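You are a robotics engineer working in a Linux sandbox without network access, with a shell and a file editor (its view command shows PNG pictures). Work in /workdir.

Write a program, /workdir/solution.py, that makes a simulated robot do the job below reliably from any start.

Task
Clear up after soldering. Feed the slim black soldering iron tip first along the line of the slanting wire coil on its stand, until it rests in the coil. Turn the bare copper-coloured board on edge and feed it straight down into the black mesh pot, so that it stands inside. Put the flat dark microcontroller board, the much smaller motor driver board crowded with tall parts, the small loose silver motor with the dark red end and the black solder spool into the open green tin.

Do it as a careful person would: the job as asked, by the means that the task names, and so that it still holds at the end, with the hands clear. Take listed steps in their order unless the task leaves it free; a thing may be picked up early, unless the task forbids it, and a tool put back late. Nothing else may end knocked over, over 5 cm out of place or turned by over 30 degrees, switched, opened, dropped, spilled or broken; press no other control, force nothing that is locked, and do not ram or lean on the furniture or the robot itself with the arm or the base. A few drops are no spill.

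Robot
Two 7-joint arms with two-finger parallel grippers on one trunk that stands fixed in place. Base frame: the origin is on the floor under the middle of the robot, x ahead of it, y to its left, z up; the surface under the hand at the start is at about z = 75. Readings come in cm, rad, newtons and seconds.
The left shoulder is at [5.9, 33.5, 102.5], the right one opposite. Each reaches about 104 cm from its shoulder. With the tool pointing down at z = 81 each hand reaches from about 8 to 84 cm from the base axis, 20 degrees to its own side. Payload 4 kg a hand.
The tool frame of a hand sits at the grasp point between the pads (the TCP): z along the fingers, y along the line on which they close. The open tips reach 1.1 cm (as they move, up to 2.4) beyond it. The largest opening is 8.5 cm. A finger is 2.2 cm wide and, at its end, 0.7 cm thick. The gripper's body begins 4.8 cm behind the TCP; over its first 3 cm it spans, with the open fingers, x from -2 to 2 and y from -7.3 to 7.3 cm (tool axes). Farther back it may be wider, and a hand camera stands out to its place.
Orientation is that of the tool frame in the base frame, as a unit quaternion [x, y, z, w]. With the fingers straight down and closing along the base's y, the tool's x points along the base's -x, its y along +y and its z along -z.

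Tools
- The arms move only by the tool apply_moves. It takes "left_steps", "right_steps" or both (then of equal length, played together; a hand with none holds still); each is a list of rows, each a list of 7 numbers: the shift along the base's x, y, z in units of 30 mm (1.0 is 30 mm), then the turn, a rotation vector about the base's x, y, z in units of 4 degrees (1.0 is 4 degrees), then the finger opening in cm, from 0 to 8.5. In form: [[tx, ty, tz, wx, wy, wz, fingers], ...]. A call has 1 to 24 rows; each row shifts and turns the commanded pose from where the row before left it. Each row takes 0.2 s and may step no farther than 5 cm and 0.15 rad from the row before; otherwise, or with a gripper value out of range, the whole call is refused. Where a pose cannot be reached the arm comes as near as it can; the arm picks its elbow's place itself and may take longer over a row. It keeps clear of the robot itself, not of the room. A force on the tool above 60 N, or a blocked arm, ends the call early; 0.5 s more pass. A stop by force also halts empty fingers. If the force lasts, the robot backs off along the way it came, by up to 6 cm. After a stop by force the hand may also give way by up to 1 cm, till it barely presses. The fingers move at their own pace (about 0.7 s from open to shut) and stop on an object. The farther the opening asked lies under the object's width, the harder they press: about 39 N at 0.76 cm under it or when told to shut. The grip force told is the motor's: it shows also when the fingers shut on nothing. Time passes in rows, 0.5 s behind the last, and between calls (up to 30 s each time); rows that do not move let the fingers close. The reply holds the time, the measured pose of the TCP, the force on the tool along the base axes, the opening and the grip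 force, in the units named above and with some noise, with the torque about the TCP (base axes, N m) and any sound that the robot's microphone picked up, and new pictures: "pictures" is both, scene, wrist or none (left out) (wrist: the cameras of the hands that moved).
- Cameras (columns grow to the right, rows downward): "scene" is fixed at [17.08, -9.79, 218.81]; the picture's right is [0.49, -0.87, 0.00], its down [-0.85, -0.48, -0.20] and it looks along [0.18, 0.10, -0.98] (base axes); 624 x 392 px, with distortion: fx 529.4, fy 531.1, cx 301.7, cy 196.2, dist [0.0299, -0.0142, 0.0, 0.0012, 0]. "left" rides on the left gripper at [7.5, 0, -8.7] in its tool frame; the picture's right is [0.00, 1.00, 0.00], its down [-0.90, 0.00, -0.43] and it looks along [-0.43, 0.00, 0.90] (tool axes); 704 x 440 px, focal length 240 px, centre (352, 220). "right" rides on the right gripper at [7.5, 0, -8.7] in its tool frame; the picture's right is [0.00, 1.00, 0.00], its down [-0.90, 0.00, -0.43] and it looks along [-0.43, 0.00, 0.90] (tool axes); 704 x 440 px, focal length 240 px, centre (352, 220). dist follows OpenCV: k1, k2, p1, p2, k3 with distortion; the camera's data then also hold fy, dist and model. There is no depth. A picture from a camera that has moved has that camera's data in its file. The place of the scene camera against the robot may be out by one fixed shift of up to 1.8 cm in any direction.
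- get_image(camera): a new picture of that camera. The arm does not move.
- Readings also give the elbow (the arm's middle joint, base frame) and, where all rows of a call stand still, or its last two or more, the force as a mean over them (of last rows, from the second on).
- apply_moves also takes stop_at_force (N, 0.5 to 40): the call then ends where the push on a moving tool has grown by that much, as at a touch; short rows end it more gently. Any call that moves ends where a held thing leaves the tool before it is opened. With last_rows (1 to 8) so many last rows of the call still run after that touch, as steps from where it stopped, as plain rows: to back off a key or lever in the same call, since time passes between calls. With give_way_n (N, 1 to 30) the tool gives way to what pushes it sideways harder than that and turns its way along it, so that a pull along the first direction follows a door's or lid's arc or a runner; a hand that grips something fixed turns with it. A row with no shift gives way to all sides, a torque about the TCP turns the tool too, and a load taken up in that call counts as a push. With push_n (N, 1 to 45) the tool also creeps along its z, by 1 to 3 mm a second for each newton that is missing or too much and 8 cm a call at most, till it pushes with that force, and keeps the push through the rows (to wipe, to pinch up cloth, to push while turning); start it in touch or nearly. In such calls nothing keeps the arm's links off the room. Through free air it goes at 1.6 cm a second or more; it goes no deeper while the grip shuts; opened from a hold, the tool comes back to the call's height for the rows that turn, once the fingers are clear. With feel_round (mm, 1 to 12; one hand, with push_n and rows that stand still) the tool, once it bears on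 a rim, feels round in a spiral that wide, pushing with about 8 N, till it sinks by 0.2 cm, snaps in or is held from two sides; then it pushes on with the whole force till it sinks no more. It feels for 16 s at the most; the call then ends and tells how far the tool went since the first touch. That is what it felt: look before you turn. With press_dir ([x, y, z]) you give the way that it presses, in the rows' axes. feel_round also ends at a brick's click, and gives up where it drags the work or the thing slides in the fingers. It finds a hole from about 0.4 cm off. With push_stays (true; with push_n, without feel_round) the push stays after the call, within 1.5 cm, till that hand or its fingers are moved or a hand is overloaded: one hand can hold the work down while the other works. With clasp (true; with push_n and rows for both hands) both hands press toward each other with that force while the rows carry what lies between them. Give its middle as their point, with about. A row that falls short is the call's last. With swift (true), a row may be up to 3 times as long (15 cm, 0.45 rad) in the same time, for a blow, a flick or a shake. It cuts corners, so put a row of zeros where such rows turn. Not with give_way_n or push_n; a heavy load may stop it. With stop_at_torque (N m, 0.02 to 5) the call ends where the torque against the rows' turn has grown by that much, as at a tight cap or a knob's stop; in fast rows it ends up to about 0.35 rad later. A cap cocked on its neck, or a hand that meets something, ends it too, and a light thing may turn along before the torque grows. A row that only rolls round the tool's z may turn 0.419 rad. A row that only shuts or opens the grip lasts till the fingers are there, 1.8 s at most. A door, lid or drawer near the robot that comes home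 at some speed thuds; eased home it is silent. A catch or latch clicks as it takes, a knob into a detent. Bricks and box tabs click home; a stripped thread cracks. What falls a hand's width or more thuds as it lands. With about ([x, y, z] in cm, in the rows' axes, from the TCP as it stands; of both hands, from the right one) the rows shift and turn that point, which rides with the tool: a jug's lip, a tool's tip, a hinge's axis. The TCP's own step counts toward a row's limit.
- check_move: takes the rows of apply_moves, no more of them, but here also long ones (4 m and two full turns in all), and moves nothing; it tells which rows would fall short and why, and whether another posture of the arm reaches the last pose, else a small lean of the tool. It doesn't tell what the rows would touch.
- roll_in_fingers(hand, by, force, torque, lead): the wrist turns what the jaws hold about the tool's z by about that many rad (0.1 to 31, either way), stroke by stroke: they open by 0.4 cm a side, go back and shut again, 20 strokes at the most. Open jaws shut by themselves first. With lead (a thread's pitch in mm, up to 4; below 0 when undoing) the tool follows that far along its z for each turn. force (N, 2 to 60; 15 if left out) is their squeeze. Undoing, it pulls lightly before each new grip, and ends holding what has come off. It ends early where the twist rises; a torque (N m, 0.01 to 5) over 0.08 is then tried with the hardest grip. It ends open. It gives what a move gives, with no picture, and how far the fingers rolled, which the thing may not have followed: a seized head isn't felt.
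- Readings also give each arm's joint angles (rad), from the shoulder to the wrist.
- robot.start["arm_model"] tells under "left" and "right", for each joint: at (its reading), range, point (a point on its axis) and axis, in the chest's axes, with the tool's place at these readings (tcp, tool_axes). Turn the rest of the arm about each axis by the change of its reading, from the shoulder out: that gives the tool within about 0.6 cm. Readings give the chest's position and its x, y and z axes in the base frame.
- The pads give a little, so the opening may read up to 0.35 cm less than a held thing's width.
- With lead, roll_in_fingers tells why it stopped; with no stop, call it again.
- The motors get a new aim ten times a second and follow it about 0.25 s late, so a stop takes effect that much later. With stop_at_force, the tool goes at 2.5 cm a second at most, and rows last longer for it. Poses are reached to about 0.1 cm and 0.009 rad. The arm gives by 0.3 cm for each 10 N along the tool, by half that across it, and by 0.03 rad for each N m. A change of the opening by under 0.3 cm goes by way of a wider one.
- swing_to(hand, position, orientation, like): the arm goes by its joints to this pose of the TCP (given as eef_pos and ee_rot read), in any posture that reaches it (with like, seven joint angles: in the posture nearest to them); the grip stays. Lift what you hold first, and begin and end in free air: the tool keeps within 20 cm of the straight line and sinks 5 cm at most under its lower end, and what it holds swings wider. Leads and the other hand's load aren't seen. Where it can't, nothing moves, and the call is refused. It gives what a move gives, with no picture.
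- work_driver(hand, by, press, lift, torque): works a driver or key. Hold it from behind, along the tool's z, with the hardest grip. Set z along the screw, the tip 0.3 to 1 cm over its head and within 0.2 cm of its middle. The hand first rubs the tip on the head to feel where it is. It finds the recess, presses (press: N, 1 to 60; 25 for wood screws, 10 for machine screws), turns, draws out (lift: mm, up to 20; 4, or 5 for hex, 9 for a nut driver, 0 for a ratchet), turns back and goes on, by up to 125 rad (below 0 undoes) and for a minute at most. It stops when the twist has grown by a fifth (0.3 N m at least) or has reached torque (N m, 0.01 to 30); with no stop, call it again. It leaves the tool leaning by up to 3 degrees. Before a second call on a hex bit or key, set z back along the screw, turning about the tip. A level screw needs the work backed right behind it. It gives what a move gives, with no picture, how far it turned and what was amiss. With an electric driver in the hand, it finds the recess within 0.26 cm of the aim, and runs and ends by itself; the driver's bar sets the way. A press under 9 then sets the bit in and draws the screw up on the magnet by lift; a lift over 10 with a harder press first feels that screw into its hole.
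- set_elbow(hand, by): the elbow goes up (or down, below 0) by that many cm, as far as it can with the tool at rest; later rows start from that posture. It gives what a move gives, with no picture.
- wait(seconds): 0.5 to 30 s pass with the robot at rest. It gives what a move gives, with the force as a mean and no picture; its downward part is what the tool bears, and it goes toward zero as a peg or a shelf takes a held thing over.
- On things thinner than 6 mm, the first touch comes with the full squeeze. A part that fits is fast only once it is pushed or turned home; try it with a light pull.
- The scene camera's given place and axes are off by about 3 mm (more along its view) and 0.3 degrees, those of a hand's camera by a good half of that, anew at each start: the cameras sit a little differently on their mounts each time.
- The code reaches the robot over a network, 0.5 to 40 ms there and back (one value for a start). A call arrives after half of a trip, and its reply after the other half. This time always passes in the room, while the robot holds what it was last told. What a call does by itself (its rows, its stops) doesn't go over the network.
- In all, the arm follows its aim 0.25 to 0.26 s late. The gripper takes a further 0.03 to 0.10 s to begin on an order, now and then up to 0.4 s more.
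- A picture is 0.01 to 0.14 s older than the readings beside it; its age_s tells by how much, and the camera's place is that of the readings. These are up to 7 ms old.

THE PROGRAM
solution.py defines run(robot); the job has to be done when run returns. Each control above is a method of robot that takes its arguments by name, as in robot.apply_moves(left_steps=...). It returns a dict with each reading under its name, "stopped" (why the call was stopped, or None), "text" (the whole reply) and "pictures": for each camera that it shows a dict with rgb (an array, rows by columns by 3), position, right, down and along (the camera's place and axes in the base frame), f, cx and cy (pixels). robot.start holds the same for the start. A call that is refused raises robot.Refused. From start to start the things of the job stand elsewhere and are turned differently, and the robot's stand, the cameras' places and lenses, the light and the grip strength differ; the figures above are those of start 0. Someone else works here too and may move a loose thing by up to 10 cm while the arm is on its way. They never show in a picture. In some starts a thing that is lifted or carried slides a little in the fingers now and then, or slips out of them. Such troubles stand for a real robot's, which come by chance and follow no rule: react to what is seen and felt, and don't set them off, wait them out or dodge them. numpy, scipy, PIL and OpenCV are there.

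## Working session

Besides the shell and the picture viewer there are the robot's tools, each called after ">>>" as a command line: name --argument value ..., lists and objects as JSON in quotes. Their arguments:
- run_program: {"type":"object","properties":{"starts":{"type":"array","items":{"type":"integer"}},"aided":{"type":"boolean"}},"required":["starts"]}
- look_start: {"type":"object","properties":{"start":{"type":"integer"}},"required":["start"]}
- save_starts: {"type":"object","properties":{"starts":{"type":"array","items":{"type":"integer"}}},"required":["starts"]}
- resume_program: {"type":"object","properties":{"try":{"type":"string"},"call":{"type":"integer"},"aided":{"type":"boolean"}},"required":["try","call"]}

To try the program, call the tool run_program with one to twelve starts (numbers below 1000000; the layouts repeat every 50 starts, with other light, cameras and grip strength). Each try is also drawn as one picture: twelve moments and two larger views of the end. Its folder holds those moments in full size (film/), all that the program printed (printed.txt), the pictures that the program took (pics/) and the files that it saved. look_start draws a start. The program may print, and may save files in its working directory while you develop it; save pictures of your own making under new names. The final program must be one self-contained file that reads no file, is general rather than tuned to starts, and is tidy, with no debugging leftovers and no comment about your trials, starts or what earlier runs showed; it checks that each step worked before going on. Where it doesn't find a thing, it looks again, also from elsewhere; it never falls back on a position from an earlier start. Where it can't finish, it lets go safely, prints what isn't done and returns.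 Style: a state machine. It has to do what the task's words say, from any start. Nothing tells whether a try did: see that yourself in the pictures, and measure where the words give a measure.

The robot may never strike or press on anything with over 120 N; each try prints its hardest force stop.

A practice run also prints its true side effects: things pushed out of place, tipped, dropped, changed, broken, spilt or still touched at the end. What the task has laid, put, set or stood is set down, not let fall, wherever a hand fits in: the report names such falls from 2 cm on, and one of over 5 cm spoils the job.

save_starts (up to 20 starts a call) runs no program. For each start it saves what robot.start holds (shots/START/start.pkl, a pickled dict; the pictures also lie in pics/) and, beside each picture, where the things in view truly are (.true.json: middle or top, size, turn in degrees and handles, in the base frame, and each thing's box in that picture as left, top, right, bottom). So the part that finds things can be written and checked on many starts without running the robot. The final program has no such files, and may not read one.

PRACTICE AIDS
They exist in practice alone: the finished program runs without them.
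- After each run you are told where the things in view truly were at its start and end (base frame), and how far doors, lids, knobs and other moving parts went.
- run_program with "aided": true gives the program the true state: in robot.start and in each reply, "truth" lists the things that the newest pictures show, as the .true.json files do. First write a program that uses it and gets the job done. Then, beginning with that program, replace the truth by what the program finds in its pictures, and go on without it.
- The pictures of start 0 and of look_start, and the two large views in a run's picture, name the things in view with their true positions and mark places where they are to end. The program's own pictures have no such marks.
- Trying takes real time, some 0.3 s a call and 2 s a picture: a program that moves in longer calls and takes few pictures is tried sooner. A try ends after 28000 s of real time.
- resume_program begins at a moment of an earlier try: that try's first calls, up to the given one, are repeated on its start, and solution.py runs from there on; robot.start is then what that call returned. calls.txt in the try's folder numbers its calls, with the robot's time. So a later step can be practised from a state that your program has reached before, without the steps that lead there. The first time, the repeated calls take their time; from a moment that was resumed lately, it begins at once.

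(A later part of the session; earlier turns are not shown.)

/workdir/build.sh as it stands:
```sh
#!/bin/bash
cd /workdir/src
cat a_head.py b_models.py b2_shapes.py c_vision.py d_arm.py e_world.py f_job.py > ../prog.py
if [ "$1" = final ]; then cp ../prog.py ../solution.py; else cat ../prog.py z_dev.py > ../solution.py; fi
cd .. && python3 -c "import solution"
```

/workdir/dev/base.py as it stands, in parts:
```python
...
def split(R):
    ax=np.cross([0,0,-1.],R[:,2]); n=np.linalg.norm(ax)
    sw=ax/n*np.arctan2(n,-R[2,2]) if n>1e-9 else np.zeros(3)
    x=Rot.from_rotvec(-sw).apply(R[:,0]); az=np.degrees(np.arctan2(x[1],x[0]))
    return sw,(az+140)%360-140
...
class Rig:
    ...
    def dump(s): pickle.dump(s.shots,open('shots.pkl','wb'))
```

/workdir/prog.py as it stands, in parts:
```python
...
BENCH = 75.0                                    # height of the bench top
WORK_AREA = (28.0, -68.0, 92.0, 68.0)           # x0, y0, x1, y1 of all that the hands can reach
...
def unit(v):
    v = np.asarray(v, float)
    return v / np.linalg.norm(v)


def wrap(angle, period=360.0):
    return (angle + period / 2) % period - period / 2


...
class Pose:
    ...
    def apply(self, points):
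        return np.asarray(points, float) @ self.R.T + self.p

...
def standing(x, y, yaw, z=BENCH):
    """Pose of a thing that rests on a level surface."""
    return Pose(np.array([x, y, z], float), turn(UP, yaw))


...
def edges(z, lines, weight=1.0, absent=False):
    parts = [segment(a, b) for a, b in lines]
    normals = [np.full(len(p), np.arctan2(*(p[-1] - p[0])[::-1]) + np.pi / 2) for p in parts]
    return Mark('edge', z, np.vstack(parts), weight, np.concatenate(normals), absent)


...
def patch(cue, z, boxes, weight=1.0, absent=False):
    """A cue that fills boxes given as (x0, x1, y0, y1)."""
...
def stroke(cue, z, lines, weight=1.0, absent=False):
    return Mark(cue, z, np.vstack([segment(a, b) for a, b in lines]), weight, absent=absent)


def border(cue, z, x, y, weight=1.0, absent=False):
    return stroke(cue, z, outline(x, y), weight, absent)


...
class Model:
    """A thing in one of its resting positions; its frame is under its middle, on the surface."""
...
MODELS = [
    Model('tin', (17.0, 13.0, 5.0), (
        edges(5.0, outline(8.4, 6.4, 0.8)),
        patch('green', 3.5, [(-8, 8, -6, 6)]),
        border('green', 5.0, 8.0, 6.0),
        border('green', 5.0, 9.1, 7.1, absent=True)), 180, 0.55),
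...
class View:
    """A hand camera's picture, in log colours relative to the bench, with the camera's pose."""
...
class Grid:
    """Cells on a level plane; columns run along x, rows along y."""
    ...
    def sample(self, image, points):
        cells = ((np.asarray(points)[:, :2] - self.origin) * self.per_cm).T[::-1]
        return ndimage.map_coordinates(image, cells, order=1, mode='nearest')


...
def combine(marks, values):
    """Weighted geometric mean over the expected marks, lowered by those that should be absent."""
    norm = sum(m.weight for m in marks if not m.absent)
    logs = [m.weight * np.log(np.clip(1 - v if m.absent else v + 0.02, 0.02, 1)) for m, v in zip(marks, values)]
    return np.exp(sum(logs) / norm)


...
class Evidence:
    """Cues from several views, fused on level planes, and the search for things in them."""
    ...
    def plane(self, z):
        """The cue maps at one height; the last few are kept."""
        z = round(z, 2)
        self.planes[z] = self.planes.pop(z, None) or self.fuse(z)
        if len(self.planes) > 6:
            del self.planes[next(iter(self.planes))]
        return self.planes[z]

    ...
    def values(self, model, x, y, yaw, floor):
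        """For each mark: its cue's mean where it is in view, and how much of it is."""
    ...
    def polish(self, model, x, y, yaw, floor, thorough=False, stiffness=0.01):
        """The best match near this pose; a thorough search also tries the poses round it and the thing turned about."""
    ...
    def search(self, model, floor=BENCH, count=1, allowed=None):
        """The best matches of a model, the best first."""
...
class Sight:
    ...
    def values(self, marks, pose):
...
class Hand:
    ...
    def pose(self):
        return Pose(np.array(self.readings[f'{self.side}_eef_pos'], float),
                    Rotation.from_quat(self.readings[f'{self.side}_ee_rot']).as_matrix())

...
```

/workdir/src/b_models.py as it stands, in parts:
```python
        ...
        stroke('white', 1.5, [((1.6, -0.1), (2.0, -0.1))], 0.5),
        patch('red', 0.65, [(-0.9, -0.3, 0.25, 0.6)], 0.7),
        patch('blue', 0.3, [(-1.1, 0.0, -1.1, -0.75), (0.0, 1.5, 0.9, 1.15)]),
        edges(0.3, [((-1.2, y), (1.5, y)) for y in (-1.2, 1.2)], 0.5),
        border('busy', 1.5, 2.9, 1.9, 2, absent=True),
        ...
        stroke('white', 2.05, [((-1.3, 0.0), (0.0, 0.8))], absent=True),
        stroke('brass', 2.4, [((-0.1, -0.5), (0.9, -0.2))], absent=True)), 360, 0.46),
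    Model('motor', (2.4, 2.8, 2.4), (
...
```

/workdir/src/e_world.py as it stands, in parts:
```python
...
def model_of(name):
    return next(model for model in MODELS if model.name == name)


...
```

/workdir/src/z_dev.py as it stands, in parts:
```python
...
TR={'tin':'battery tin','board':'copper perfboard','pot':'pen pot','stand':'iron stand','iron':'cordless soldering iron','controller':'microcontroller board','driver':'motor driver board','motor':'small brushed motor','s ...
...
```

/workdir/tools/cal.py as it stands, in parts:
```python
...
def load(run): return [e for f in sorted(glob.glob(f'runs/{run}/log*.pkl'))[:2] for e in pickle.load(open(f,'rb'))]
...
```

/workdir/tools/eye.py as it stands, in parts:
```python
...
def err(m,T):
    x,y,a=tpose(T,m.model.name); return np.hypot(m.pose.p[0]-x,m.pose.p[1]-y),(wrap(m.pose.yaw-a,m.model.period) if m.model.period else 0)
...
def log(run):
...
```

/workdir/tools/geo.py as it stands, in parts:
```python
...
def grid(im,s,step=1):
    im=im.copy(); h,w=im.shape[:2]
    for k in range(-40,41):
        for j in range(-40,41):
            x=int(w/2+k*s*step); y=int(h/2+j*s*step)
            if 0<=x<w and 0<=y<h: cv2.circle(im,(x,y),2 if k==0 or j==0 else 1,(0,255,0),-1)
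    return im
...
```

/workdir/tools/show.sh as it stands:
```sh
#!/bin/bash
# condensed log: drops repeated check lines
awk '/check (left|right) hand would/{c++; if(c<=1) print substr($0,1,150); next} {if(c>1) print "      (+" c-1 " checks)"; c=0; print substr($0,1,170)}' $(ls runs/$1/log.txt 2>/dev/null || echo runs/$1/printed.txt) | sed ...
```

View /workdir/v/zoom.png

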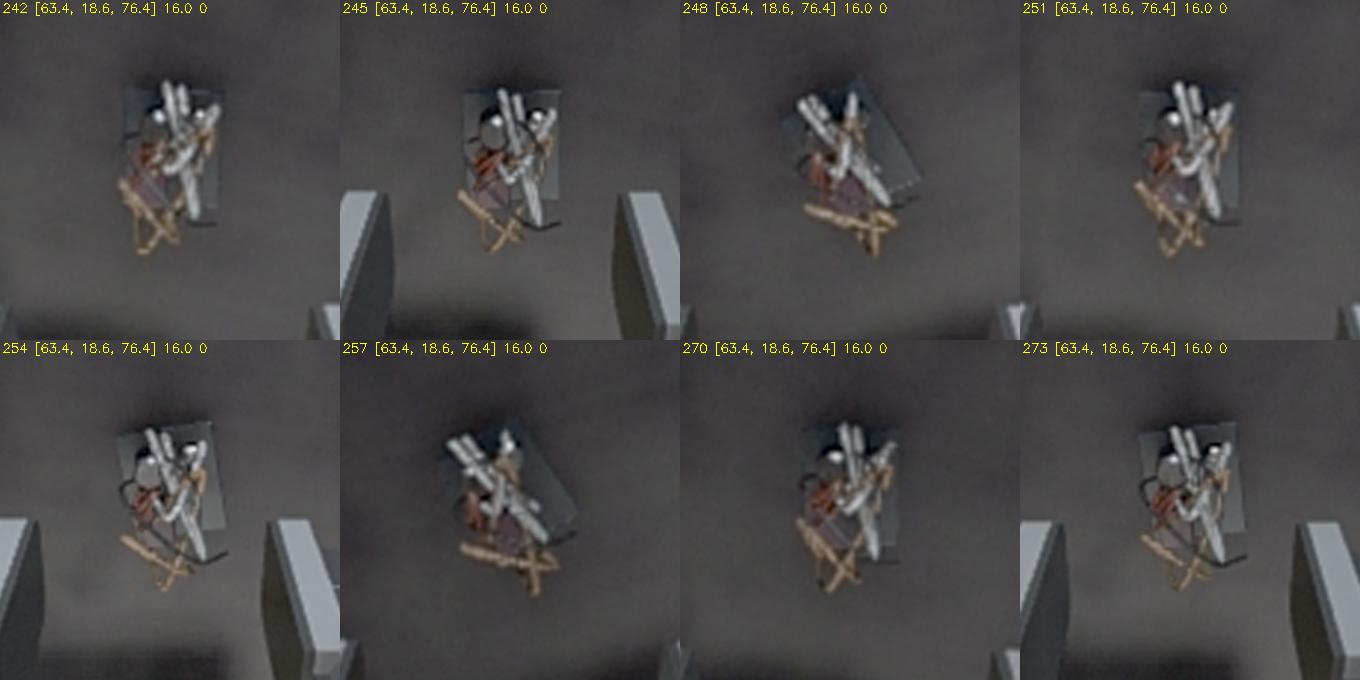

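```bash
cd /workdir && cat > tools/close.py <<'E'
# collects close single views of pick targets (aided runs) -> /workdir/dev/close_NAME.pkl
from tools.eye import *
import glob
def collect(name):
    out=[]
    for r in sorted(glob.glob('runs/0[23456]*_*')):
        if int(r[5:8])<27: continue
        for f in sorted(glob.glob(r+'/log*.pkl')):
            try: L=pickle.load(open(f,'rb'))
            except Exception: continue
            for e in L:
                t=e['truth'].get(TR[name])
                if e['tag'] in ('take_part','move_aside','take_iron','take_board','check_part') and e.get('subject')==name and not e['load'] and t and name in e['things'] and 'mount' in e:
                    if np.linalg.norm(e['things'][name][1][:2]-t['centre'][:2])<0.8 and (name=='iron' or t.get('tilt',0)<8) and not MODELS[e['things'][name][0]].tumbled:
                        out.append(dict(run=r[5:],n=e['n'],pic=e['pic'],mount=e['mount'],colour=e['colour'],width=e['width'],t=t,tag=e['tag'],z=e['things'][name][1][2]))
    pickle.dump(out,open(f'dev/close_{name}.pkl','wb')); return out
def data(name):
    for e in pickle.load(open(f'dev/close_{name}.pkl','rb')):
        pic=dict(e['pic']); pic['rgb']=cv2.imdecode(pic['png'],1); t=e['t']
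        yield e,View(pic,Pose(*e['mount']),e['colour'],e['width']),standing(*t['centre'][:2],t['yaw']+90*(name=='iron'),e['z'])
if __name__=='__main__':
    for n in sys.argv[1:]: print(n,len(collect(n)))
E
cat > tools/closev.py <<'E'
from tools.close import *
def evaluate(name,model=None,verbose=True):
    model=model or model_of(name); out=[]
    for e,v,P in data(name):
        half=2.5+model.radius+1.5; ev=Evidence([v],(*(P.p[:2]-half),*(P.p[:2]+half)),14)
        m=ev.search(model,P.p[2],1,lambda xs,ys:np.hypot(xs-P.p[0],ys-P.p[1])<2.5)[0]; m=ev.polish(model,*m.pose.p[:2],m.pose.yaw,P.p[2],thorough=True)
        steep=unit(v.pose.p-P.p)[2]
        out.append((np.linalg.norm((m.pose.p-P.p)[:2]),wrap(m.pose.yaw-P.yaw,model.period or 1),m.odds,m.seen,steep,e['run'],e['n'],e['tag']))
    o=np.array([x[:5] for x in out]); ok=(o[:,3]>0.45)&(o[:,4]>0.67)&np.array([x[7]!='check_part' for x in out])
    print(name,ok.sum(),'pos',np.percentile(o[ok,0],[50,90,99,100]),'yaw',np.percentile(abs(o[ok,1]),[50,90,99,100]),'odds',np.percentile(o[ok,2],[0,2,10,50]), 'tin odds',np.percentile(o[~ok,2],[0,10,50]) if (~ok).any() else '')
    if verbose:
        for x,k in zip(out,ok):
            if k and (x[0]>0.4 or abs(x[1])>8 or x[2]<0.9): print('  ',np.round(x[:5],2),*x[5:])
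    return out
if __name__=='__main__':
    for n in sys.argv[1:]: evaluate(n)
E
time python3 -m tools.close driver motor spool controller iron board; du -sh dev runs; (python3 -m tools.closev driver motor spool > /tmp/a.txt 2>&1 & python3 -m tools.closev controller iron board > /tmp/b.txt 2>&1; wait; cat /tmp/a.txt /tmp/b.txt)
```

```text
driver 147
motor 73
spool 195
controller 128
iron 208
board 165
542M	dev
4.4G	runs
driver 110 pos [0.11 0.22 0.33 0.34] yaw [ 1.58  4.04 32.2  33.55] odds [0.66 0.71 0.98 1.52] tin odds [0.82 1.04 1.23]
   [ 0.12 14.15  0.66  0.96  0.91] 035_start122 299 take_part
   [ 0.23 10.57  0.68  0.96  0.91] 035_start122 312 take_part
   [ 0.08 -2.68  0.82  0.96  0.9 ] 035_start60 282 take_part
   [ 0.07 -1.33  0.86  0.94  0.83] 036_start66 256 take_part
   [  0.05 -29.15   1.     0.95   0.9 ] 038_start78 245 take_part
   [  0.09 -33.55   0.94   0.95   0.89] 038_start78 254 take_part
   [ 0.07 -3.37  0.88  0.96  0.9 ] 038_start78 263 take_part
   [  0.1  -32.51   1.     0.95   0.89] 038_start78 273 take_part
   [0.14 0.89 0.82 0.96 0.86] 038_start89 320 take_part
   [0.23 0.01 0.71 0.96 0.86] 038_start89 330 take_part
   [0.23 2.93 0.75 0.94 0.81] 038_start89 333 take_part
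motor 73 pos [0.11 0.2  0.37 0.38] yaw [0.74 2.22 5.29 6.54] odds [0.99 1.12 1.39 1.86] tin odds 
spool 141 pos [0.07 1.15 2.19 2.44] yaw [0.25 0.46 0.49 0.49] odds [0.35 0.35 0.62 1.57] tin odds [0.04 0.04 1.27]
   [ 2.44 -0.04  0.8   0.8   0.68] 027_start80 225 take_part
   [2.01 0.46 0.55 0.66 0.67] 027_start84 304 take_part
   [ 2.06 -0.27  0.6   0.67  0.67] 027_start84 344 take_part
   [ 2.   -0.12  0.56  0.69  0.68] 027_start84 384 take_part
   [ 2.06 -0.22  0.6   0.65  0.67] 027_start84 423 take_part
   [ 1.28 -0.46  0.36  0.97  0.99] 033_start52 244 take_part
   [1.32 0.05 0.35 0.97 0.99] 033_start52 272 take_part
   [ 1.49 -0.39  0.39  0.97  0.99] 033_start52 300 take_part
   [1.11 0.19 0.38 0.97 0.99] 033_start52 328 take_part
   [1.27 0.47 0.35 0.97 0.99] 033_start52 356 take_part
   [ 1.15 -0.02  0.37  0.97  0.99] 033_start52 384 take_part
   [1.07 0.27 0.35 0.97 0.99] 033_start52 412 take_part
   [1.32 0.25 0.35 0.97 0.99] 033_start52 440 take_part
   [ 2.08 -0.37  0.54  0.68  0.67] 035_start102 259 take_part
   [ 2.06 -0.48  0.55  0.64  0.67] 035_start102 274 take_part
   [ 2.26 -0.24  0.65  0.75  0.68] 035_start122 235 take_part
   [1.97 0.16 0.62 0.74 0.69] 035_start122 250 take_part
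   [ 0.6  -0.33  1.19  0.96  0.9 ] 036_start65 225 take_part
controller 88 pos [0.09 0.22 0.3  0.31] yaw [0.42 1.18 2.44 3.58] odds [0.89 1.04 1.28 1.81] tin odds [1.02 1.27 1.47]
   [ 0.09 -0.41  0.89  0.97  0.95] 033_start70 226 take_part
iron 157 pos [0.17 0.67 3.43 4.25] yaw [  0.36   7.24 178.59 178.82] odds [0.21 0.29 0.9  1.61] tin odds [0.05 0.05 0.06]
   [ 0.98 -7.26  0.5   0.52  0.7 ] 027_start58 107 take_iron
   [   4.25 -100.31    0.35    0.53    0.79] 027_start87 104 take_iron
   [   3.6  -100.05    0.29    0.57    0.79] 027_start87 107 take_iron
   [   0.57 -178.67    1.02    0.53    0.72] 033_start52 107 take_iron
   [ 0.41 -0.14  1.4   0.88  0.76] 033_start57 145 take_iron
   [ 1.34 -7.22  0.47  0.54  0.71] 033_start62 107 take_iron
   [0.55 7.32 1.32 0.95 0.99] 033_start62 110 take_iron
   [0.54 0.03 1.22 0.89 0.77] 033_start70 101 take_iron
   [0.53 0.68 1.2  0.76 0.73] 033_start72 107 take_iron
   [   0.49 -178.52    1.1     0.66    0.72] 035_start122 107 take_iron
   [1.14 2.73 0.45 0.54 0.7 ] 035_start60 135 take_iron
   [ 1.44 -5.44  0.44  0.5   0.71] 035_start63 107 take_iron
   [   0.57 -178.82    1.1     0.64    0.72] 036_start56 115 take_iron
   [1.36 4.02 0.28 0.48 0.79] 036_start59 109 take_iron
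   [   0.63 -178.      1.01    0.88    0.77] 036_start65 103 take_iron
   [  2.27 -23.09   0.55   0.65   0.7 ] 036_start65 109 take_iron
   [   0.63 -177.88    1.03    0.7     0.72] 036_start67 109 take_iron
   [   3.24 -101.16    0.29    0.55    0.79] 037_start71 109 take_iron
   [ 1.29 -6.09  0.65  0.56  0.7 ] 037_start73 109 take_iron
   [   0.04 -178.09    1.04    0.56    0.71] 037_start74 109 take_iron
   [ 0.95 -7.29  0.47  0.52  0.7 ] 037_start75 109 take_iron
   [ 1.24 -8.75  0.67  0.6   0.7 ] 038_start77 109 take_iron
   [ 0.46 -0.2   1.48  0.85  0.76] 038_start83 103 take_iron
   [ 0.72 -1.2   0.76  0.56  0.71] 038_start85 109 take_iron
   [ 0.52 -0.17  1.06  0.89  0.77] 038_start86 103 take_iron
   [ 0.82 -0.79  0.84  0.57  0.7 ] 038_start86 109 take_iron
   [   2.26 -116.9     0.22    0.5     0.88] 038_start89 179 take_iron
   [  3.3  -71.11   0.21   0.62   0.88] 038_start89 182 take_iron
board 165 pos [0.06 0.12 0.17 0.2 ] yaw [0.21 0.56 1.33 1.41] odds [1.54 1.6  1.63 1.64] tin odds 
real	0m10.624s
user	0m3.921s
sys	0m6.595s
```

```bash
cd /workdir && cat > /tmp/d2.py <<'E'
from tools.close import *
model=model_of('driver'); rows=[]; tags=[]; maps={}
G=Grid(-3.5,-2.5,3.5,2.5,14); P0=np.stack(np.meshgrid(G.xs,G.ys),-1).reshape(-1,2)
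for e,v,P in data('driver'):
    if e['tag']=='check_part' or unit(v.pose.p-P.p)[2]<0.67: continue
    ev=Evidence([v],(*(P.p[:2]-6),*(P.p[:2]+6)),14)
    m=ev.polish(model,*P.p[:2],P.yaw,P.p[2]); Q=m.pose if abs(wrap(m.pose.yaw-P.yaw))<5 else P
    vals,sh=ev.values(model,*Q.p[:2],Q.yaw,P.p[2]); rows.append([combine(model.marks,vals),*vals]); tags.append((e['run'],e['n']))
    pts=Q.apply(np.column_stack([P0,np.zeros(len(P0))]))
    for z in (0.3,0.65,1.0,1.5,2.05,2.4):
        pl=ev.plane(P.p[2]+z)
        for c in ('brass','white','red','blue','busy'): maps.setdefault((c,z),[]).append(ev.grid.sample(pl[c],pts).reshape(G.shape))
        a=np.radians(2*Q.yaw); ee=ev.grid.sample(pl['edge'],pts)*np.cos(a)+ev.grid.sample(pl['edge45'],pts)*np.sin(a)
        maps.setdefault(('edge',z),[]).append(ee.reshape(G.shape))
rows=np.array(rows); print([ (m.cue,m.z) for m in model.marks])
print(np.percentile(rows,[2,10,50,90],axis=0))
for k in np.argsort(rows[:,0])[:14]: print(tags[k],rows[k])
ims=[]
for c in ('brass','white','red','blue','busy','edge'):
    ims.append(np.hstack([cv2.resize(np.mean(maps[c,z],0)[::-1]*(0.5 if c=='edge' else 1)+(0.5 if c=='edge' else 0),None,fx=2.2,fy=2.2) for z in (0.3,0.65,1.0,1.5,2.05,2.4)]))
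cv2.imwrite('v/a.png',cv2.applyColorMap(np.uint8(np.clip(np.vstack(ims),0,1)*255),cv2.COLORMAP_JET))
E
python3 - <<'E'
exec(open('/tmp/d2.py').read())
E
```

```text
[('busy', 1.5), ('brass', 1.5), ('brass', 2.05), ('brass', 2.4), ('white', 2.4), ('white', 1.5), ('red', 0.65), ('blue', 0.3), ('edge', 0.3), ('busy', 1.5), ('copper', 1.5), ('white', 2.05), ('brass', 2.4)]
[[0.31 0.63 0.4  0.29 0.32 0.54 0.38 0.06 0.   0.13 0.   0.   0.   0.  ]
 [0.41 0.7  0.65 0.54 0.53 0.63 0.63 0.18 0.04 0.2  0.   0.   0.   0.  ]
 [0.7  0.75 0.93 0.93 0.77 0.86 0.93 0.65 0.44 0.34 0.01 0.   0.03 0.  ]
 [0.79 0.8  1.   1.   0.94 0.95 1.   0.93 0.65 0.49 0.12 0.   0.18 0.01]]
('035_start122', 299) [0.28 0.83 0.33 0.45 0.38 0.63 0.62 0.14 0.   0.34 0.11 0.   0.24 0.  ]
('035_start122', 312) [0.29 0.76 0.52 0.69 0.64 0.62 0.52 0.   0.01 0.58 0.12 0.   0.03 0.03]
('035_start122', 296) [0.31 0.77 0.99 0.5  0.51 0.54 0.37 0.05 0.01 0.19 0.04 0.   0.14 0.  ]
('038_start89', 330) [0.32 0.66 0.39 0.31 0.19 0.7  0.87 0.35 0.03 0.28 0.08 0.   0.03 0.  ]
('038_start78', 254) [0.34 0.77 0.65 0.52 0.9  0.73 0.99 0.09 0.   0.33 0.01 0.   0.29 0.1 ]
('038_start89', 333) [0.34 0.7  0.69 0.28 0.32 0.62 0.98 0.46 0.   0.55 0.14 0.   0.01 0.  ]
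('038_start89', 320) [0.38 0.71 0.52 0.39 0.17 0.72 0.99 0.43 0.04 0.45 0.11 0.   0.01 0.  ]
('035_start60', 282) [0.38 0.71 0.69 0.62 0.54 0.67 0.56 0.54 0.01 0.33 0.21 0.   0.08 0.  ]
('038_start78', 273) [0.39 0.79 0.4  0.34 0.73 0.99 0.99 0.23 0.05 0.45 0.01 0.   0.45 0.  ]
('036_start66', 256) [0.4  0.75 0.6  0.15 0.45 0.8  0.67 0.41 0.11 0.25 0.01 0.   0.02 0.01]
('027_start58', 281) [0.41 0.72 0.65 0.76 0.98 0.82 0.76 0.27 0.   0.25 0.01 0.   0.04 0.02]
('038_start78', 263) [0.41 0.79 0.46 0.39 0.75 0.96 0.94 0.19 0.05 0.41 0.01 0.   0.32 0.  ]
('035_start122', 309) [0.42 0.75 0.87 0.91 0.87 0.5  0.97 0.12 0.05 0.12 0.07 0.   0.04 0.  ]
('038_start78', 245) [0.44 0.79 0.43 0.41 0.72 0.96 0.99 0.28 0.07 0.47 0.01 0.   0.3  0.  ]
```

View /workdir/v/a.png

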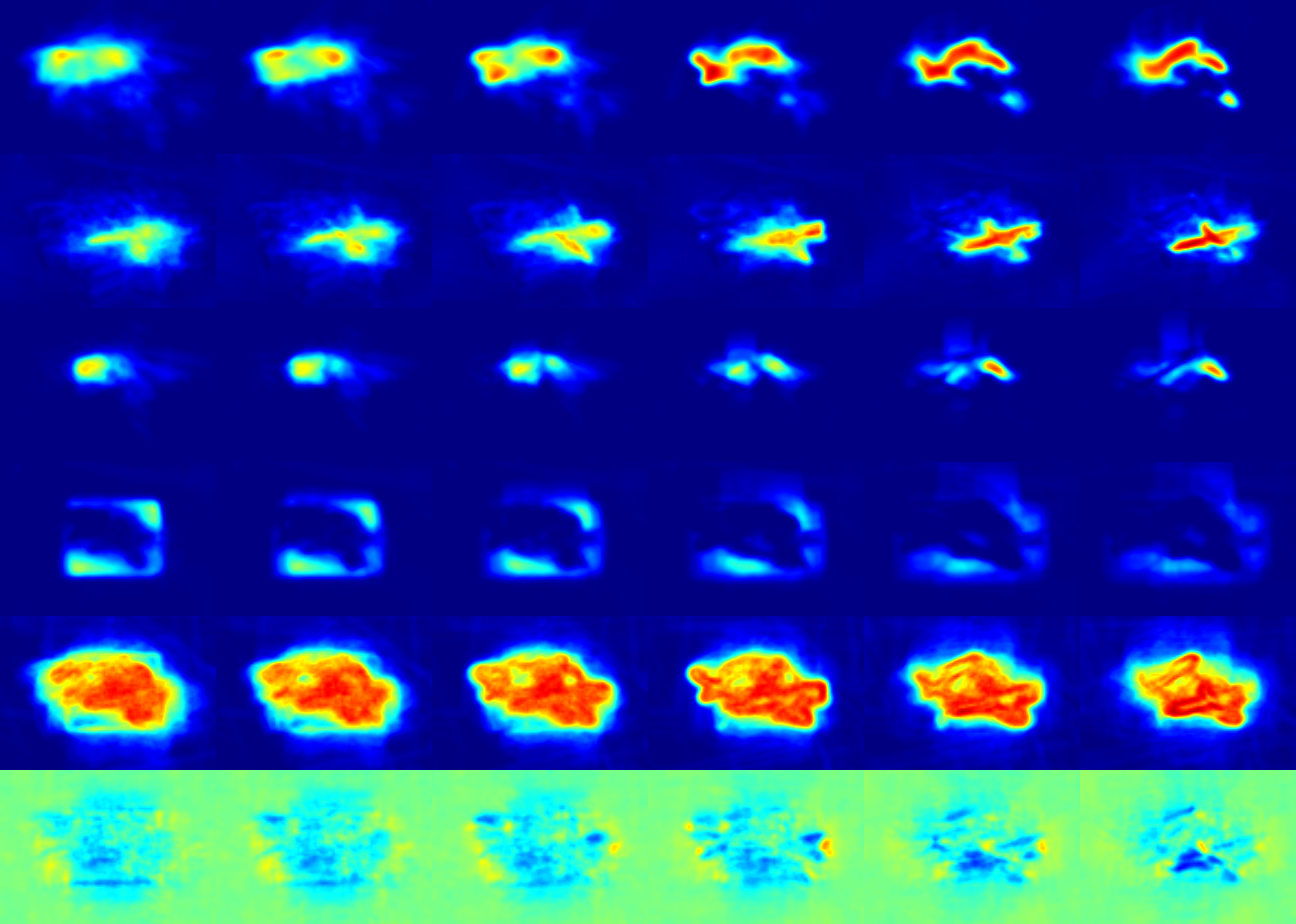

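```bash
cd /workdir && cat > tools/drv.py <<'E'
from tools.closev import *
def variant(blue,red,redwire,edge,wire,absent=1.0):
    marks=[patch('busy', 1.5, [(-1.6, 1.7, -0.8, 0.8)]),
        stroke('brass', 1.5, [((-1.85, 0.6), (-1.25, 0.0))]),
        stroke('brass', 2.05, [((-1.3, 0.0), (0.1, 0.85))]),
        stroke('brass', 2.4, [((0.7, 0.5), (1.1, 0.25)), ((1.2, -0.7), (1.4, -0.9))], 0.7),
        stroke('white', 2.4, [((-0.3, -0.55), (1.4, 0.0)), ((0.3, 0.2), (0.55, -0.25))]),
        stroke('white', 1.5, [((1.6, -0.1), (2.0, -0.1))], 0.5),
        patch('red', 0.65, [(-0.9, -0.3, 0.25, 0.6)], red),
        patch('blue', 0.3, [(-1.1, 0.0, -1.1, -0.75), (0.0, 1.5, 0.9, 1.15)],blue),
        edges(0.3, [((-1.2, y), (1.5, y)) for y in (-1.2, 1.2)], edge),
        border('busy', 1.5, 2.9, 1.9, 2, absent=True),
        border('copper', 1.5, 2.9, 1.9, 3, absent=True),
        stroke('white', 2.05, [((-1.3, 0.0), (0.0, 0.8))], absent,absent=True),
        stroke('brass', 2.4, [((-0.1, -0.5), (0.9, -0.2))], absent=True)]
    if redwire: marks.append(stroke('red',2.4,[((0.65,0.55),(1.05,0.3))],redwire))
    if wire: marks.append(edges(2.4,[((-0.3,-0.4),(0.9,0.0)),((-0.3,-0.7),(0.9,-0.3)),((-0.9,0.45),(0.0,1.0))],wire))
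    return Model('driver',(4.4,2.4,2.7),tuple(marks),360,0.46)
if __name__=='__main__':
    for a in sys.argv[1:]:
        print(a); evaluate('driver',variant(*eval(a)))
E
(python3 -m tools.drv 0.3,0.4,0,0.8,0 0.3,0.4,0.3,1,0.7 > /tmp/a.txt 2>&1 & python3 -m tools.drv 0.3,0.3,0.3,1.2,0,0.5 0.15,0.3,0,1,1,0.5 > /tmp/b.txt 2>&1; wait; cat /tmp/a.txt /tmp/b.txt)
```

```text
0.3,0.4,0,0.8,0
driver 110 pos [0.12 0.19 0.29 0.32] yaw [1.25 3.52 5.59 6.35] odds [0.85 0.96 1.18 1.55] tin odds [1.11 1.26 1.38]
   [ 0.23 -0.19  0.85  0.96  0.86] 038_start89 330 take_part
0.3,0.4,0.3,1,0.7
driver 110 pos [0.11 0.19 0.27 0.28] yaw [1.4  3.3  4.91 5.08] odds [0.83 0.94 1.14 1.46] tin odds [1.02 1.19 1.36]
   [ 0.23 -0.81  0.83  0.96  0.86] 038_start89 330 take_part
0.3,0.3,0.3,1.2,0,0.5
driver 110 pos [0.12 0.18 0.29 0.31] yaw [1.35 3.78 6.63 7.21] odds [0.83 1.   1.2  1.52] tin odds [1.02 1.21 1.39]
   [ 0.23 -0.3   0.83  0.96  0.86] 038_start89 330 take_part
0.15,0.3,0,1,1,0.5
driver 110 pos [0.11 0.19 0.28 0.36] yaw [1.44 3.08 4.99 5.17] odds [0.89 1.02 1.2  1.48] tin odds [1.14 1.26 1.38]
   [ 0.24 -0.78  0.89  0.96  0.86] 038_start89 330 take_part
```

```bash
cd /workdir && cat > tools/surv.py <<'E'
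from tools.drv import *
def survey(r):
    L=[e for f in sorted(glob.glob(r+'/log0[01].pkl')) for e in pickle.load(open(f,'rb'))]; S=[e for e in L if e['tag']=='survey'][:32]
    if len(S)<32 or 'mount' not in S[0]: return None,None
    last={e['cam']:e for e in L}; V=[]
    for e in S:
        pic=dict(e['pic']); pic['rgb']=cv2.imdecode(pic['png'],1); k=last[e['cam']]; V.append(View(pic,Pose(*k['mount']),k['colour'],e['width']))
    return V,S[-1]['truth']
if __name__=='__main__':
    models=[model_of('driver'),variant(0.3,0.4,0,0.8,0),variant(0.2,0.4,0,1,0.7,0.7)]
    for r in sys.argv[1:]:
        V,T=survey(r)
        if not V or TR['driver'] not in T: continue
        ev=Evidence(V,WORK_AREA,6); o=r[5:]
        for m in models:
            c=ev.search(m,BENCH,4); t=[x for x in c if err(x,T)[0]<1.5]; f=[x for x in c if err(x,T)[0]>=1.5]
            o+=f' | {t[0].odds if t else 0:.2f} {err(t[0],T)[1] if t else 0:4.0f} false {f[0].odds*min(1,f[0].seen/0.8):.2f} {f[0].pose.p[:2].round()}'
        print(o,flush=True)
E
(python3 -m tools.surv runs/038_* runs/035_* > /tmp/a.txt 2>&1 & python3 -m tools.surv runs/037_* runs/036_* runs/033_start{52,61,70} > /tmp/b.txt 2>&1; wait; cat /tmp/a.txt /tmp/b.txt)
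```

```text
038_start76 | 1.15    3 false 0.80 [ 92. -37.] | 1.20    2 false 0.77 [ 90. -38.] | 1.14   -0 false 1.07 [ 92. -37.]
038_start77 | 1.26   -1 false 0.81 [89. 50.] | 1.24   -1 false 0.96 [ 86. -37.] | 1.16   -2 false 0.92 [ 86. -37.]
038_start78 | 1.41    2 false 0.86 [89. 49.] | 1.41    3 false 0.94 [89. 49.] | 1.32    2 false 0.94 [88. 49.]
038_start79 | 1.27   -1 false 0.82 [ 92. -37.] | 1.27   -1 false 0.99 [ 92. -37.] | 1.22   -1 false 0.95 [ 91. -37.]
038_start81 | 1.35   -3 false 0.88 [89. 53.] | 1.37   -3 false 0.94 [88. 53.] | 1.34   -2 false 0.94 [88. 53.]
038_start83 | 1.19   -2 false 0.84 [89. 45.] | 1.18   -2 false 1.01 [ 87. -42.] | 1.15   -2 false 1.00 [ 86. -43.]
038_start85 | 1.15   -1 false 0.76 [89. 50.] | 1.16   -0 false 0.96 [ 86. -38.] | 1.11   -0 false 0.98 [ 86. -38.]
038_start86 | 1.10   -4 false 0.88 [ 92. -32.] | 1.11   -4 false 1.02 [ 91. -33.] | 1.10   -4 false 1.05 [ 91. -33.]
038_start88 | 1.20   -0 false 0.73 [ 91. -37.] | 1.20    0 false 0.86 [ 91. -38.] | 1.15   -0 false 0.93 [ 92. -37.]
038_start89 | 1.15   -2 false 0.62 [ 90. -37.] | 1.17   -1 false 0.72 [ 90. -38.] | 1.12   -1 false 1.01 [ 92. -37.]
035_start102 | 0.92   -0 false 0.88 [84. 49.] | 0.93    3 false 0.92 [ 82. -37.] | 0.94   -1 false 0.93 [ 81. -38.]
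035_start122 | 1.37   -6 false 0.89 [84. 49.] | 1.39   -6 false 0.96 [84. 49.] | 1.32   -6 false 0.94 [84. 49.]
035_start59 | 1.07    3 false 0.71 [ 90. -37.] | 1.11    5 false 0.78 [ 90. -37.] | 1.05    3 false 0.76 [55. 44.]
035_start60 | 1.03   -3 false 0.80 [89. 49.] | 1.05   -4 false 0.95 [ 86. -37.] | 1.02   -4 false 0.97 [ 86. -37.]
035_start63 | 1.19   -0 false 0.82 [89. 49.] | 1.15   -0 false 0.91 [ 87. -37.] | 1.10   -0 false 0.92 [ 86. -38.]
037_start68 | 1.32   -6 false 0.62 [87. 67.] | 1.33   -6 false 0.70 [ 90. -38.] | 1.30   -5 false 0.97 [ 91. -38.]
037_start69 | 1.14   -0 false 0.92 [90. 60.] | 1.17   -0 false 0.98 [ 92. -42.] | 1.15   -0 false 0.97 [ 91. -43.]
037_start71 | 1.20    1 false 0.88 [ 91. -37.] | 1.21    2 false 0.78 [66. 49.] | 1.17   -0 false 1.06 [ 92. -37.]
037_start73 | 1.19   -3 false 0.78 [89. 49.] | 1.26   -3 false 0.96 [ 87. -37.] | 1.23   -2 false 0.95 [ 86. -38.]
037_start74 | 1.13   -3 false 0.86 [89. 54.] | 1.14   -4 false 1.01 [ 87. -32.] | 1.09   -3 false 0.98 [ 86. -33.]
037_start75 | 1.06   -2 false 0.84 [ 89. -31.] | 1.14   -1 false 0.97 [ 82. -42.] | 1.10   -1 false 0.96 [ 81. -42.]
036_start56 | 1.09   -2 false 0.78 [89. 53.] | 1.10   -1 false 0.94 [88. 53.] | 1.05   -1 false 0.96 [88. 53.]
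036_start59 | 1.00    0 false 0.73 [ 91. -37.] | 1.04    2 false 0.91 [ 91. -37.] | 1.01    1 false 0.75 [55. 44.]
036_start64 | 1.13   -2 false 0.58 [87. 67.] | 1.10   -1 false 0.68 [ 90. -38.] | 1.08   -1 false 0.71 [59. 52.]
036_start65 | 1.12   -3 false 0.56 [ 90. -33.] | 1.11   -0 false 0.96 [ 92. -32.] | 1.09   -1 false 1.03 [ 92. -32.]
036_start66 | 1.17    0 false 0.86 [84. 54.] | 1.14    0 false 0.99 [84. 54.] | 1.09   -0 false 0.99 [83. 54.]
036_start67 | 1.21   -3 false 0.80 [ 86. -32.] | 1.22   -3 false 1.01 [ 87. -32.] | 1.18   -2 false 0.99 [ 86. -33.]
033_start52 | 1.08    0 false 0.81 [ 89. -26.] | 1.08   -0 false 0.97 [ 82. -37.] | 1.06   -2 false 0.97 [ 81. -38.]
033_start61 | 1.17   -2 false 0.76 [ 92. -37.] | 1.21   -0 false 0.68 [ 90. -38.] | 1.17   -1 false 0.97 [ 92. -37.]
033_start70 | 1.32   -3 false 0.82 [90. 59.] | 1.32   -3 false 0.84 [89. 59.] | 1.28   -2 false 1.06 [ 92. -42.]
```

```bash
cd /workdir && (python3 -m tools.drv 0.5,0.7,0,0.8,0 0.4,0.7,0,1.0,0,0.6 > /tmp/a.txt 2>&1 & python3 -m tools.drv 0.35,0.7,0.3,0.8,0,0.6 0.5,0.5,0.3,1,0,0.6 > /tmp/b.txt 2>&1; wait; cat /tmp/a.txt /tmp/b.txt)
```

```text
0.5,0.7,0,0.8,0
driver 110 pos [0.11 0.21 0.32 0.33] yaw [ 1.37  4.41 11.03 14.72] odds [0.8  0.83 1.07 1.52] tin odds [0.99 1.13 1.29]
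   [ 0.15 14.72  0.8   0.96  0.91] 035_start122 299 take_part
   [ 0.13 11.04  0.81  0.96  0.91] 035_start122 312 take_part
   [  0.27 -10.98   0.93   0.95   0.9 ] 038_start78 263 take_part
   [ 0.23 -9.47  1.26  0.97  0.94] 038_start78 270 take_part
   [ 0.23 -0.16  0.8   0.96  0.86] 038_start89 330 take_part
0.4,0.7,0,1.0,0,0.6
driver 110 pos [0.11 0.19 0.29 0.32] yaw [ 1.26  4.4  12.55 13.03] odds [0.82 0.88 1.09 1.51] tin odds [1.03 1.15 1.32]
   [0.18 9.02 0.83 0.96 0.91] 035_start122 299 take_part
   [ 0.13 13.03  0.86  0.96  0.91] 035_start122 312 take_part
   [  0.21 -12.9    0.99   0.96   0.89] 038_start78 273 take_part
   [ 0.23 -0.14  0.82  0.96  0.86] 038_start89 330 take_part
0.35,0.7,0.3,0.8,0,0.6
driver 110 pos [0.12 0.18 0.29 0.33] yaw [ 1.23  3.89 13.08 14.75] odds [0.83 0.91 1.14 1.54] tin odds [0.98 1.15 1.37]
   [ 0.15 14.75  0.88  0.96  0.91] 035_start122 299 take_part
   [ 0.12 13.68  0.9   0.96  0.91] 035_start122 312 take_part
   [ 0.23 -0.02  0.83  0.96  0.86] 038_start89 330 take_part
0.5,0.5,0.3,1,0,0.6
driver 110 pos [0.12 0.19 0.32 0.42] yaw [ 1.45  3.89  7.06 13.99] odds [0.79 0.86 1.12 1.51] tin odds [0.94 1.16 1.32]
   [ 0.12 13.99  0.82  0.96  0.91] 035_start122 299 take_part
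   [0.42 6.14 0.86 0.96 0.91] 035_start122 312 take_part
   [ 0.23 -0.21  0.79  0.96  0.86] 038_start89 330 take_part
   [0.23 2.84 0.9  0.93 0.81] 038_start89 333 take_part
```

```bash
cd /workdir && python3 - <<'E'
from tools.ed import *
sub('b_models.py',"[(-0.9, -0.3, 0.25, 0.6)], 0.7),","[(-0.9, -0.3, 0.25, 0.6)], 0.4),")
sub('b_models.py',"(0.0, 1.5, 0.9, 1.15)]),","(0.0, 1.5, 0.9, 1.15)], 0.3),")
sub('b_models.py',"for y in (-1.2, 1.2)], 0.5),","for y in (-1.2, 1.2)], 0.8),")
sub('b_models.py',"absent=True)), 360, 0.46),","absent=True)), 360, 0.47),")
E
./build.sh; tools/show.sh 038_start81 | sed -n '/hand_over/,/check_board/p' | cut -c1-150 | head -70; tools/show.sh 038_start89 | sed -n '/aim_iron/,/leave_iron/p' | cut -c1-150 | head -60
```

```text
[153] hand_over board/board t=219.9 cpu=70
   [163] fingers right 0.00 w0.14 g22.3 F[0.4, 0.1, 0.4] p[ 45.96 -33.34  84.45] z[-0.01  0.77 -0.64] az-0
   [164] HELD board off [0.01 0.02 0.02] -0.4 w 0.14 z 81.5
   [164] fingers left 6.46 w6.49 g0.0 F[0.3, -0.3, -1.1] p[ 46.01 -28.69  83.55] z[-0.   -0.87 -0.5 ] az-90
[165] feed_board board/board t=238.2 cpu=71
   [170] HELD board off [-5.19 -0.18 18.05] -79.6 w 0.02 z 92.8
   [170] 249.4 right stopped in row 17 (right hand): the held thing left the tool p[53.97, -41.06, 97.24] F[-0.6, 0.0, -0.1] w0.02
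   SOUND , [-0.0001, 0.0, 1.0]] heard: thud stopped in row 17 (right hand): the held thing left the
board: the board left the fingers
[170] recover board/board t=249.4 cpu=72
[170] find_lost board/board t=249.4 cpu=72
   [179] spot r2.5 v3 pot#2 0.63 seen 0.99 [ 55.99 -42.64  75.  ] 2 err [-0.11  0.06] -0.5
   [179] lean None
   [192] spot r3 v2 board#1 0.98 seen 0.99 [ 48.67 -36.71  75.  ] 174 err [-0.13 -0.01] -0.0
[192] move_aside board/board t=273.4 cpu=74
   [195] spot r2.5 v1 board#1 0.99 seen 0.94 [ 48.68 -36.73  75.  ] 174 err [-0.12 -0.03] -0.1
   [198] spot r2.5 v1 board#1 0.99 seen 0.80 [ 48.66 -36.76  75.  ] 174 err [-0.14 -0.06] 0.0
   [205] 288.1 right STOP p[48.62, -37.21, 77.22] F[-0.7, 0.2, 0.9] w5.7
   [206] fingers right 3.70 w4.9 g28.8 F[-0.4, 0.9, 2.5] p[ 48.64 -37.17  77.37] z[-0.03 -0.34 -0.94] az84
   [207] HELD board off [ 0.02  0.02 -0.03] -0.0 w 4.98 z 81.1
   [213] 301.5 right STOP p[48.0, -30.3, 77.39] F[-0.7, 0.1, -0.1] w4.89
   [214] fingers right 5.49 w5.49 g0.0 F[-0.9, -0.4, 0.0] p[ 48.   -30.3   77.39] z[ 0.01 -0.34 -0.94] az90
   [218] spot r2.5 v1 board#1 0.97 seen 0.97 [ 47.94 -29.85  75.  ] -0 err [-0.06 -0.05] -0.3
[218] take_board board/board t=306.8 cpu=75
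   [223] spot r2.5 v1 board#1 0.98 seen 0.97 [ 48.02 -29.85  75.  ] 0 err [ 0.02 -0.05] 0.1
   [226] spot r2.5 v1 board#1 0.99 seen 0.97 [ 48.07 -29.89  75.  ] -0 err [ 0.07 -0.09] -0.2
   [229] 324.4 left STOP p[48.14, -30.29, 77.22] F[-0.4, 0.6, 0.5] w5.69
   [230] fingers left 3.70 w4.96 g28.6 F[0.1, -0.2, 2.3] p[ 48.09 -30.29  77.38] z[-0.   -0.34 -0.94] az-90
   [231] HELD board off [-0.1  -0.01  0.01] -0.3 w 4.96 z 77.9
[231] hand_over board/board t=327.3 cpu=76
   [239] fingers right 0.00 w0.18 g22.9 F[-0.9, 1.0, -1.3] p[ 45.94 -33.47  84.42] z[-0.01  0.77 -0.64] az0
   [240] HELD board off [ 0.05 -0.    0.03] 0.1 w 0.18 z 81.5
   [240] fingers left 6.46 w6.47 g0.1 F[0.1, -0.7, -0.1] p[ 45.97 -28.89  83.56] z[ 0.   -0.87 -0.49] az-90
[241] feed_board board/board t=342.6 cpu=78
   [246] HELD board off [ 0.92 17.19  8.81] -39.9 w 0.0 z 93.9
   [246] 352.0 right stopped in row 8 (right hand): the held thing left the tool; p[46.0, -33.55, 96.83] F[0.5, 0.4, 0.6] w0.0
board: the board left the fingers
[246] recover board/board t=352.0 cpu=78
[246] find_lost board/board t=352.0 cpu=78
   [259] spot r3 v2 board#1 0.98 seen 0.99 [ 46.65 -34.35  75.  ] 24 err [-0.15  0.05] 0.5
[259] take_board board/board t=365.6 cpu=79
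   [265] spot r2.5 v1 board#1 0.98 seen 0.97 [ 46.79 -34.35  75.  ] 24 err [-0.01  0.05] 0.6
   [268] spot r2.5 v1 board#1 0.98 seen 0.97 [ 46.76 -34.38  75.  ] 23 err [-0.04  0.02] 0.3
   [275] 385.5 left STOP p[46.93, -34.62, 77.22] F[0.1, 0.0, 0.7] w5.71
   [276] fingers left 3.70 w4.97 g29.3 F[0.9, 0.4, 2.4] p[ 46.98 -34.62  77.36] z[ 0.13 -0.31 -0.94] az-67
   [277] HELD board off [-0.01  0.02  0.05] -0.2 w 4.97 z 77.9
[277] hand_over board/board t=388.4 cpu=80
   [290] fingers right 0.00 w0.17 g22.3 F[-0.1, 0.8, 0.3] p[ 45.92 -33.4   84.42] z[ 0.    0.76 -0.65] az0
   [291] HELD board off [-0.01 -0.06  0.05] -0.0 w 0.17 z 81.4
   [291] fingers left 6.47 w6.52 g0.1 F[0.3, 0.4, -0.7] p[ 45.91 -28.73  83.42] z[-0.   -0.87 -0.5 ] az-90
[292] feed_board board/board t=410.3 cpu=82
   [298] spot r2.5 v1 pot#2 0.63 seen 0.81 [ 56.16 -42.82  75.  ] 4 err [ 0.06 -0.12] -0.0
   [303] 433.9 right stopped in row 20 (right hand): the force on the tool change p[56.14, -43.2, 83.23] F[-0.2, -0.5, -0.4] w0.17
   [304] fingers right 0.81 w0.82 g0.1 F[-0.6, -0.5, 0.3] p[ 56.13 -43.21  83.23] z[-0.   -0.08 -1.  ] az0
   TRUTH copper perfboard [56.0, -43.4, 78.7] -> [56.0, -44.3, 78.7] -180.0 82
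[307] check_board board/board t=441.3 cpu=82
[120] aim_iron iron/iron t=159.0 cpu=66
   [122] HELD iron off [ 1.1  -0.39  3.25] -13.3 w 1.19 z 87.2
   [123] HELD iron off [ 2.74 -0.18 13.61] 34.5 w 0.0 z 87.2
   [123] 165.6 left stopped in row 4 (left hand): the held thing left the tool;  p[61.76, -12.02, 89.7] F[0.6, 0.5, -0.6] w0.0
iron: the iron left the fingers
[123] recover iron/iron t=165.6 cpu=66
[124] find_lost iron/iron t=167.3 cpu=66
   [127] spot r12 v1 stand#3 0.87 seen 0.97 [67.03 -8.05 75.  ] -90 err [ 0.03 -0.05] 0.0
   [127] shift handle [-0.25  0.47] 0.06
   [130] spot r12 v1 stand#3 0.80 seen 0.97 [66.98 -7.98 75.  ] -90 err [-0.02  0.02] 0.0
   [130] shift handle [-0.2   0.78] 0.05
   [133] spot r12 v1 stand#3 0.87 seen 0.97 [66.93 -8.03 75.  ] -90 err [-0.07 -0.03] 0.0
   [133] shift handle [-0.19  0.58] 0.06
   [148] spot r3 v2 iron#4 0.69 seen 0.98 [ 63.23 -19.39  75.  ] 43 err [-0.07 -0.19] 0.4
[148] move_aside iron/iron t=197.7 cpu=72
   [151] spot r2.5 v1 iron#4 0.67 seen 0.97 [ 63.14 -19.29  75.  ] 44 err [-0.16 -0.09] 0.5
   [154] spot r2.5 v1 iron#4 0.75 seen 0.96 [ 63.17 -19.4   75.  ] 44 err [-0.13 -0.2 ] 0.9
   [160] fingers right -0.10 w1.17 g31.5 F[0.1, -0.7, 0.3] p[ 62.23 -20.34  77.7 ] z[ 0.13  0.12 -0.98] az44
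   [161] HELD iron off [ 0.2  -0.03  0.11] 0.0 w 1.17 z 81.3
   [166] 223.5 right STOP p[52.87, -12.63, 77.67] F[-0.3, -0.3, 0.2] w1.17
   [167] fingers right 1.77 w1.76 g0.0 F[-0.1, 0.1, -0.6] p[ 52.87 -12.63  77.66] z[ 0.16  0.09 -0.98] az30
   [171] spot r2.5 v1 iron#4 0.69 seen 0.97 [ 54.13 -11.99  75.  ] 31 err [-0.07 -0.09] 0.8
[171] take_iron iron/iron t=228.5 cpu=76
   [182] spot r2.5 v3 stand#3 0.84 seen 0.99 [66.95 -8.   75.  ] -90 err [-0.05 -0.  ] 0.0
   [185] spot r2.5 v1 iron#4 0.68 seen 0.97 [ 54.16 -11.94  75.  ] 31 err [-0.04 -0.04] 1.2
   [188] spot r2.5 v1 iron#4 0.62 seen 0.96 [ 54.22 -12.21  75.  ] 32 err [ 0.02 -0.31] 2.0
   TRUTH cordless soldering iron [54.2, -11.9, 75.6] -> [54.4, -12.1, 75.6] -58.0 90
   [195] fingers left -0.10 w1.15 g32.1 F[0.0, -0.1, 0.6] p[ 53.1  -12.95  77.73] z[ 0.15  0.09 -0.98] az32
   [196] HELD iron off [ 0.19 -0.03  0.07] 0.0 w 1.15 z 78.0
[196] aim_iron iron/iron t=258.7 cpu=80
   [201] shift coil [0.09 0.1 ] 0.62
[201] feed_iron iron/iron t=267.3 cpu=80
   TRUTH iron stand [67.0, -8.0, 78.2] -> [67.0, -7.2, 78.2] -90.0 0
   [203] 275.6 left STOP p[67.07, -10.4, 85.62] F[0.4, 0.7, 1.2] w1.15
   [205] 282.3 left STOP p[67.0, -8.15, 83.62] F[0.8, 0.1, 0.8] w1.15
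[205] leave_iron iron/iron t=282.3 cpu=80
```

```bash
cd /workdir && python3 - <<'E'
import glob,re,collections
import numpy as np
for r in sorted(glob.glob('runs/0[23]*/log.txt')):
    prev={}; 
    for l in open(r):
        if 'fingers' in l and 'fingers left' in l or 'fingers right' in l: 
            pass
        if re.search(r'\] (take_|move_aside|hand_over)',l) and 'hand_over' not in l: prev={}
        m=re.search(r'\[(\d+)\] HELD (\w+) off \[(.*?)\] (\S+) w (\S+) z (\S+)',l)
        if m:
            d=np.array(m[3].split(),float); k=m[2]
            if k in prev and abs(float(m[5])-prev[k][2])<0.5 and np.linalg.norm(d)<2.5: print(r[5:-8],m[1],k,'slide',(d-prev[k][0]).round(2),round(float(m[4])-prev[k][1],1),'z',m[6])
            prev[k]=(d,float(m[4]),float(m[5]))
E
```

```text
033_start57 168 iron slide [ 0.25 -0.09  0.2 ] 1.0 z 87.6
033_start57 387 driver slide [ 0.05 -0.11  0.06] -3.8 z 84.2
033_start57 388 driver slide [-0.08  0.05 -0.05] 3.7 z 81.3
033_start57 412 motor slide [0.04 0.06 0.  ] 3.7 z 84.4
033_start62 201 controller slide [ 0.03 -0.02  0.43] -0.2 z 83.7
033_start72 235 controller slide [0.05 0.03 0.26] 0.7 z 84.2
035_start102 247 controller slide [0.05 0.02 0.24] -1.1 z 76.3
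035_start102 290 spool slide [-0.02 -0.06 -0.03] 5.0 z 79.9
035_start63 241 controller slide [-0.11  0.03  0.21] -1.1 z 81.2
035_start63 581 driver slide [-0.16 -0.04  0.15] 1.7 z 81.2
035_start63 604 motor slide [ 0.05 -0.02  0.01] 4.3 z 81.4
036_start67 324 controller slide [-0.04 -0.02  0.29] 0.8 z 81.2
036_start67 401 motor slide [-0.05  0.01 -0.06] 5.9 z 75.3
037_start69 256 board slide [ 0.   -0.05  0.31] 0.1 z 89.6
037_start73 259 driver slide [-0.02  0.03 -0.04] -3.5 z 83.9
037_start73 261 driver slide [ 0.03 -0.04  0.03] 3.4 z 81.3
037_start74 126 iron slide [ 0.2  -0.02  0.09] 0.2 z 82.9
038_start81 334 controller slide [0.06 0.04 0.71] 4.8 z 81.3
038_start83 232 controller slide [-0.03 -0.04  0.39] 4.0 z 81.1
038_start85 262 controller slide [-0.02 -0.08  0.46] 2.9 z 84.2
038_start85 339 motor slide [-0.01  0.06  0.12] 3.9 z 81.1
038_start88 209 controller slide [ 0.03 -0.02  0.34] 1.8 z 81.4
038_start89 279 controller slide [ 0.   -0.07  0.38] -1.0 z 84.2
```

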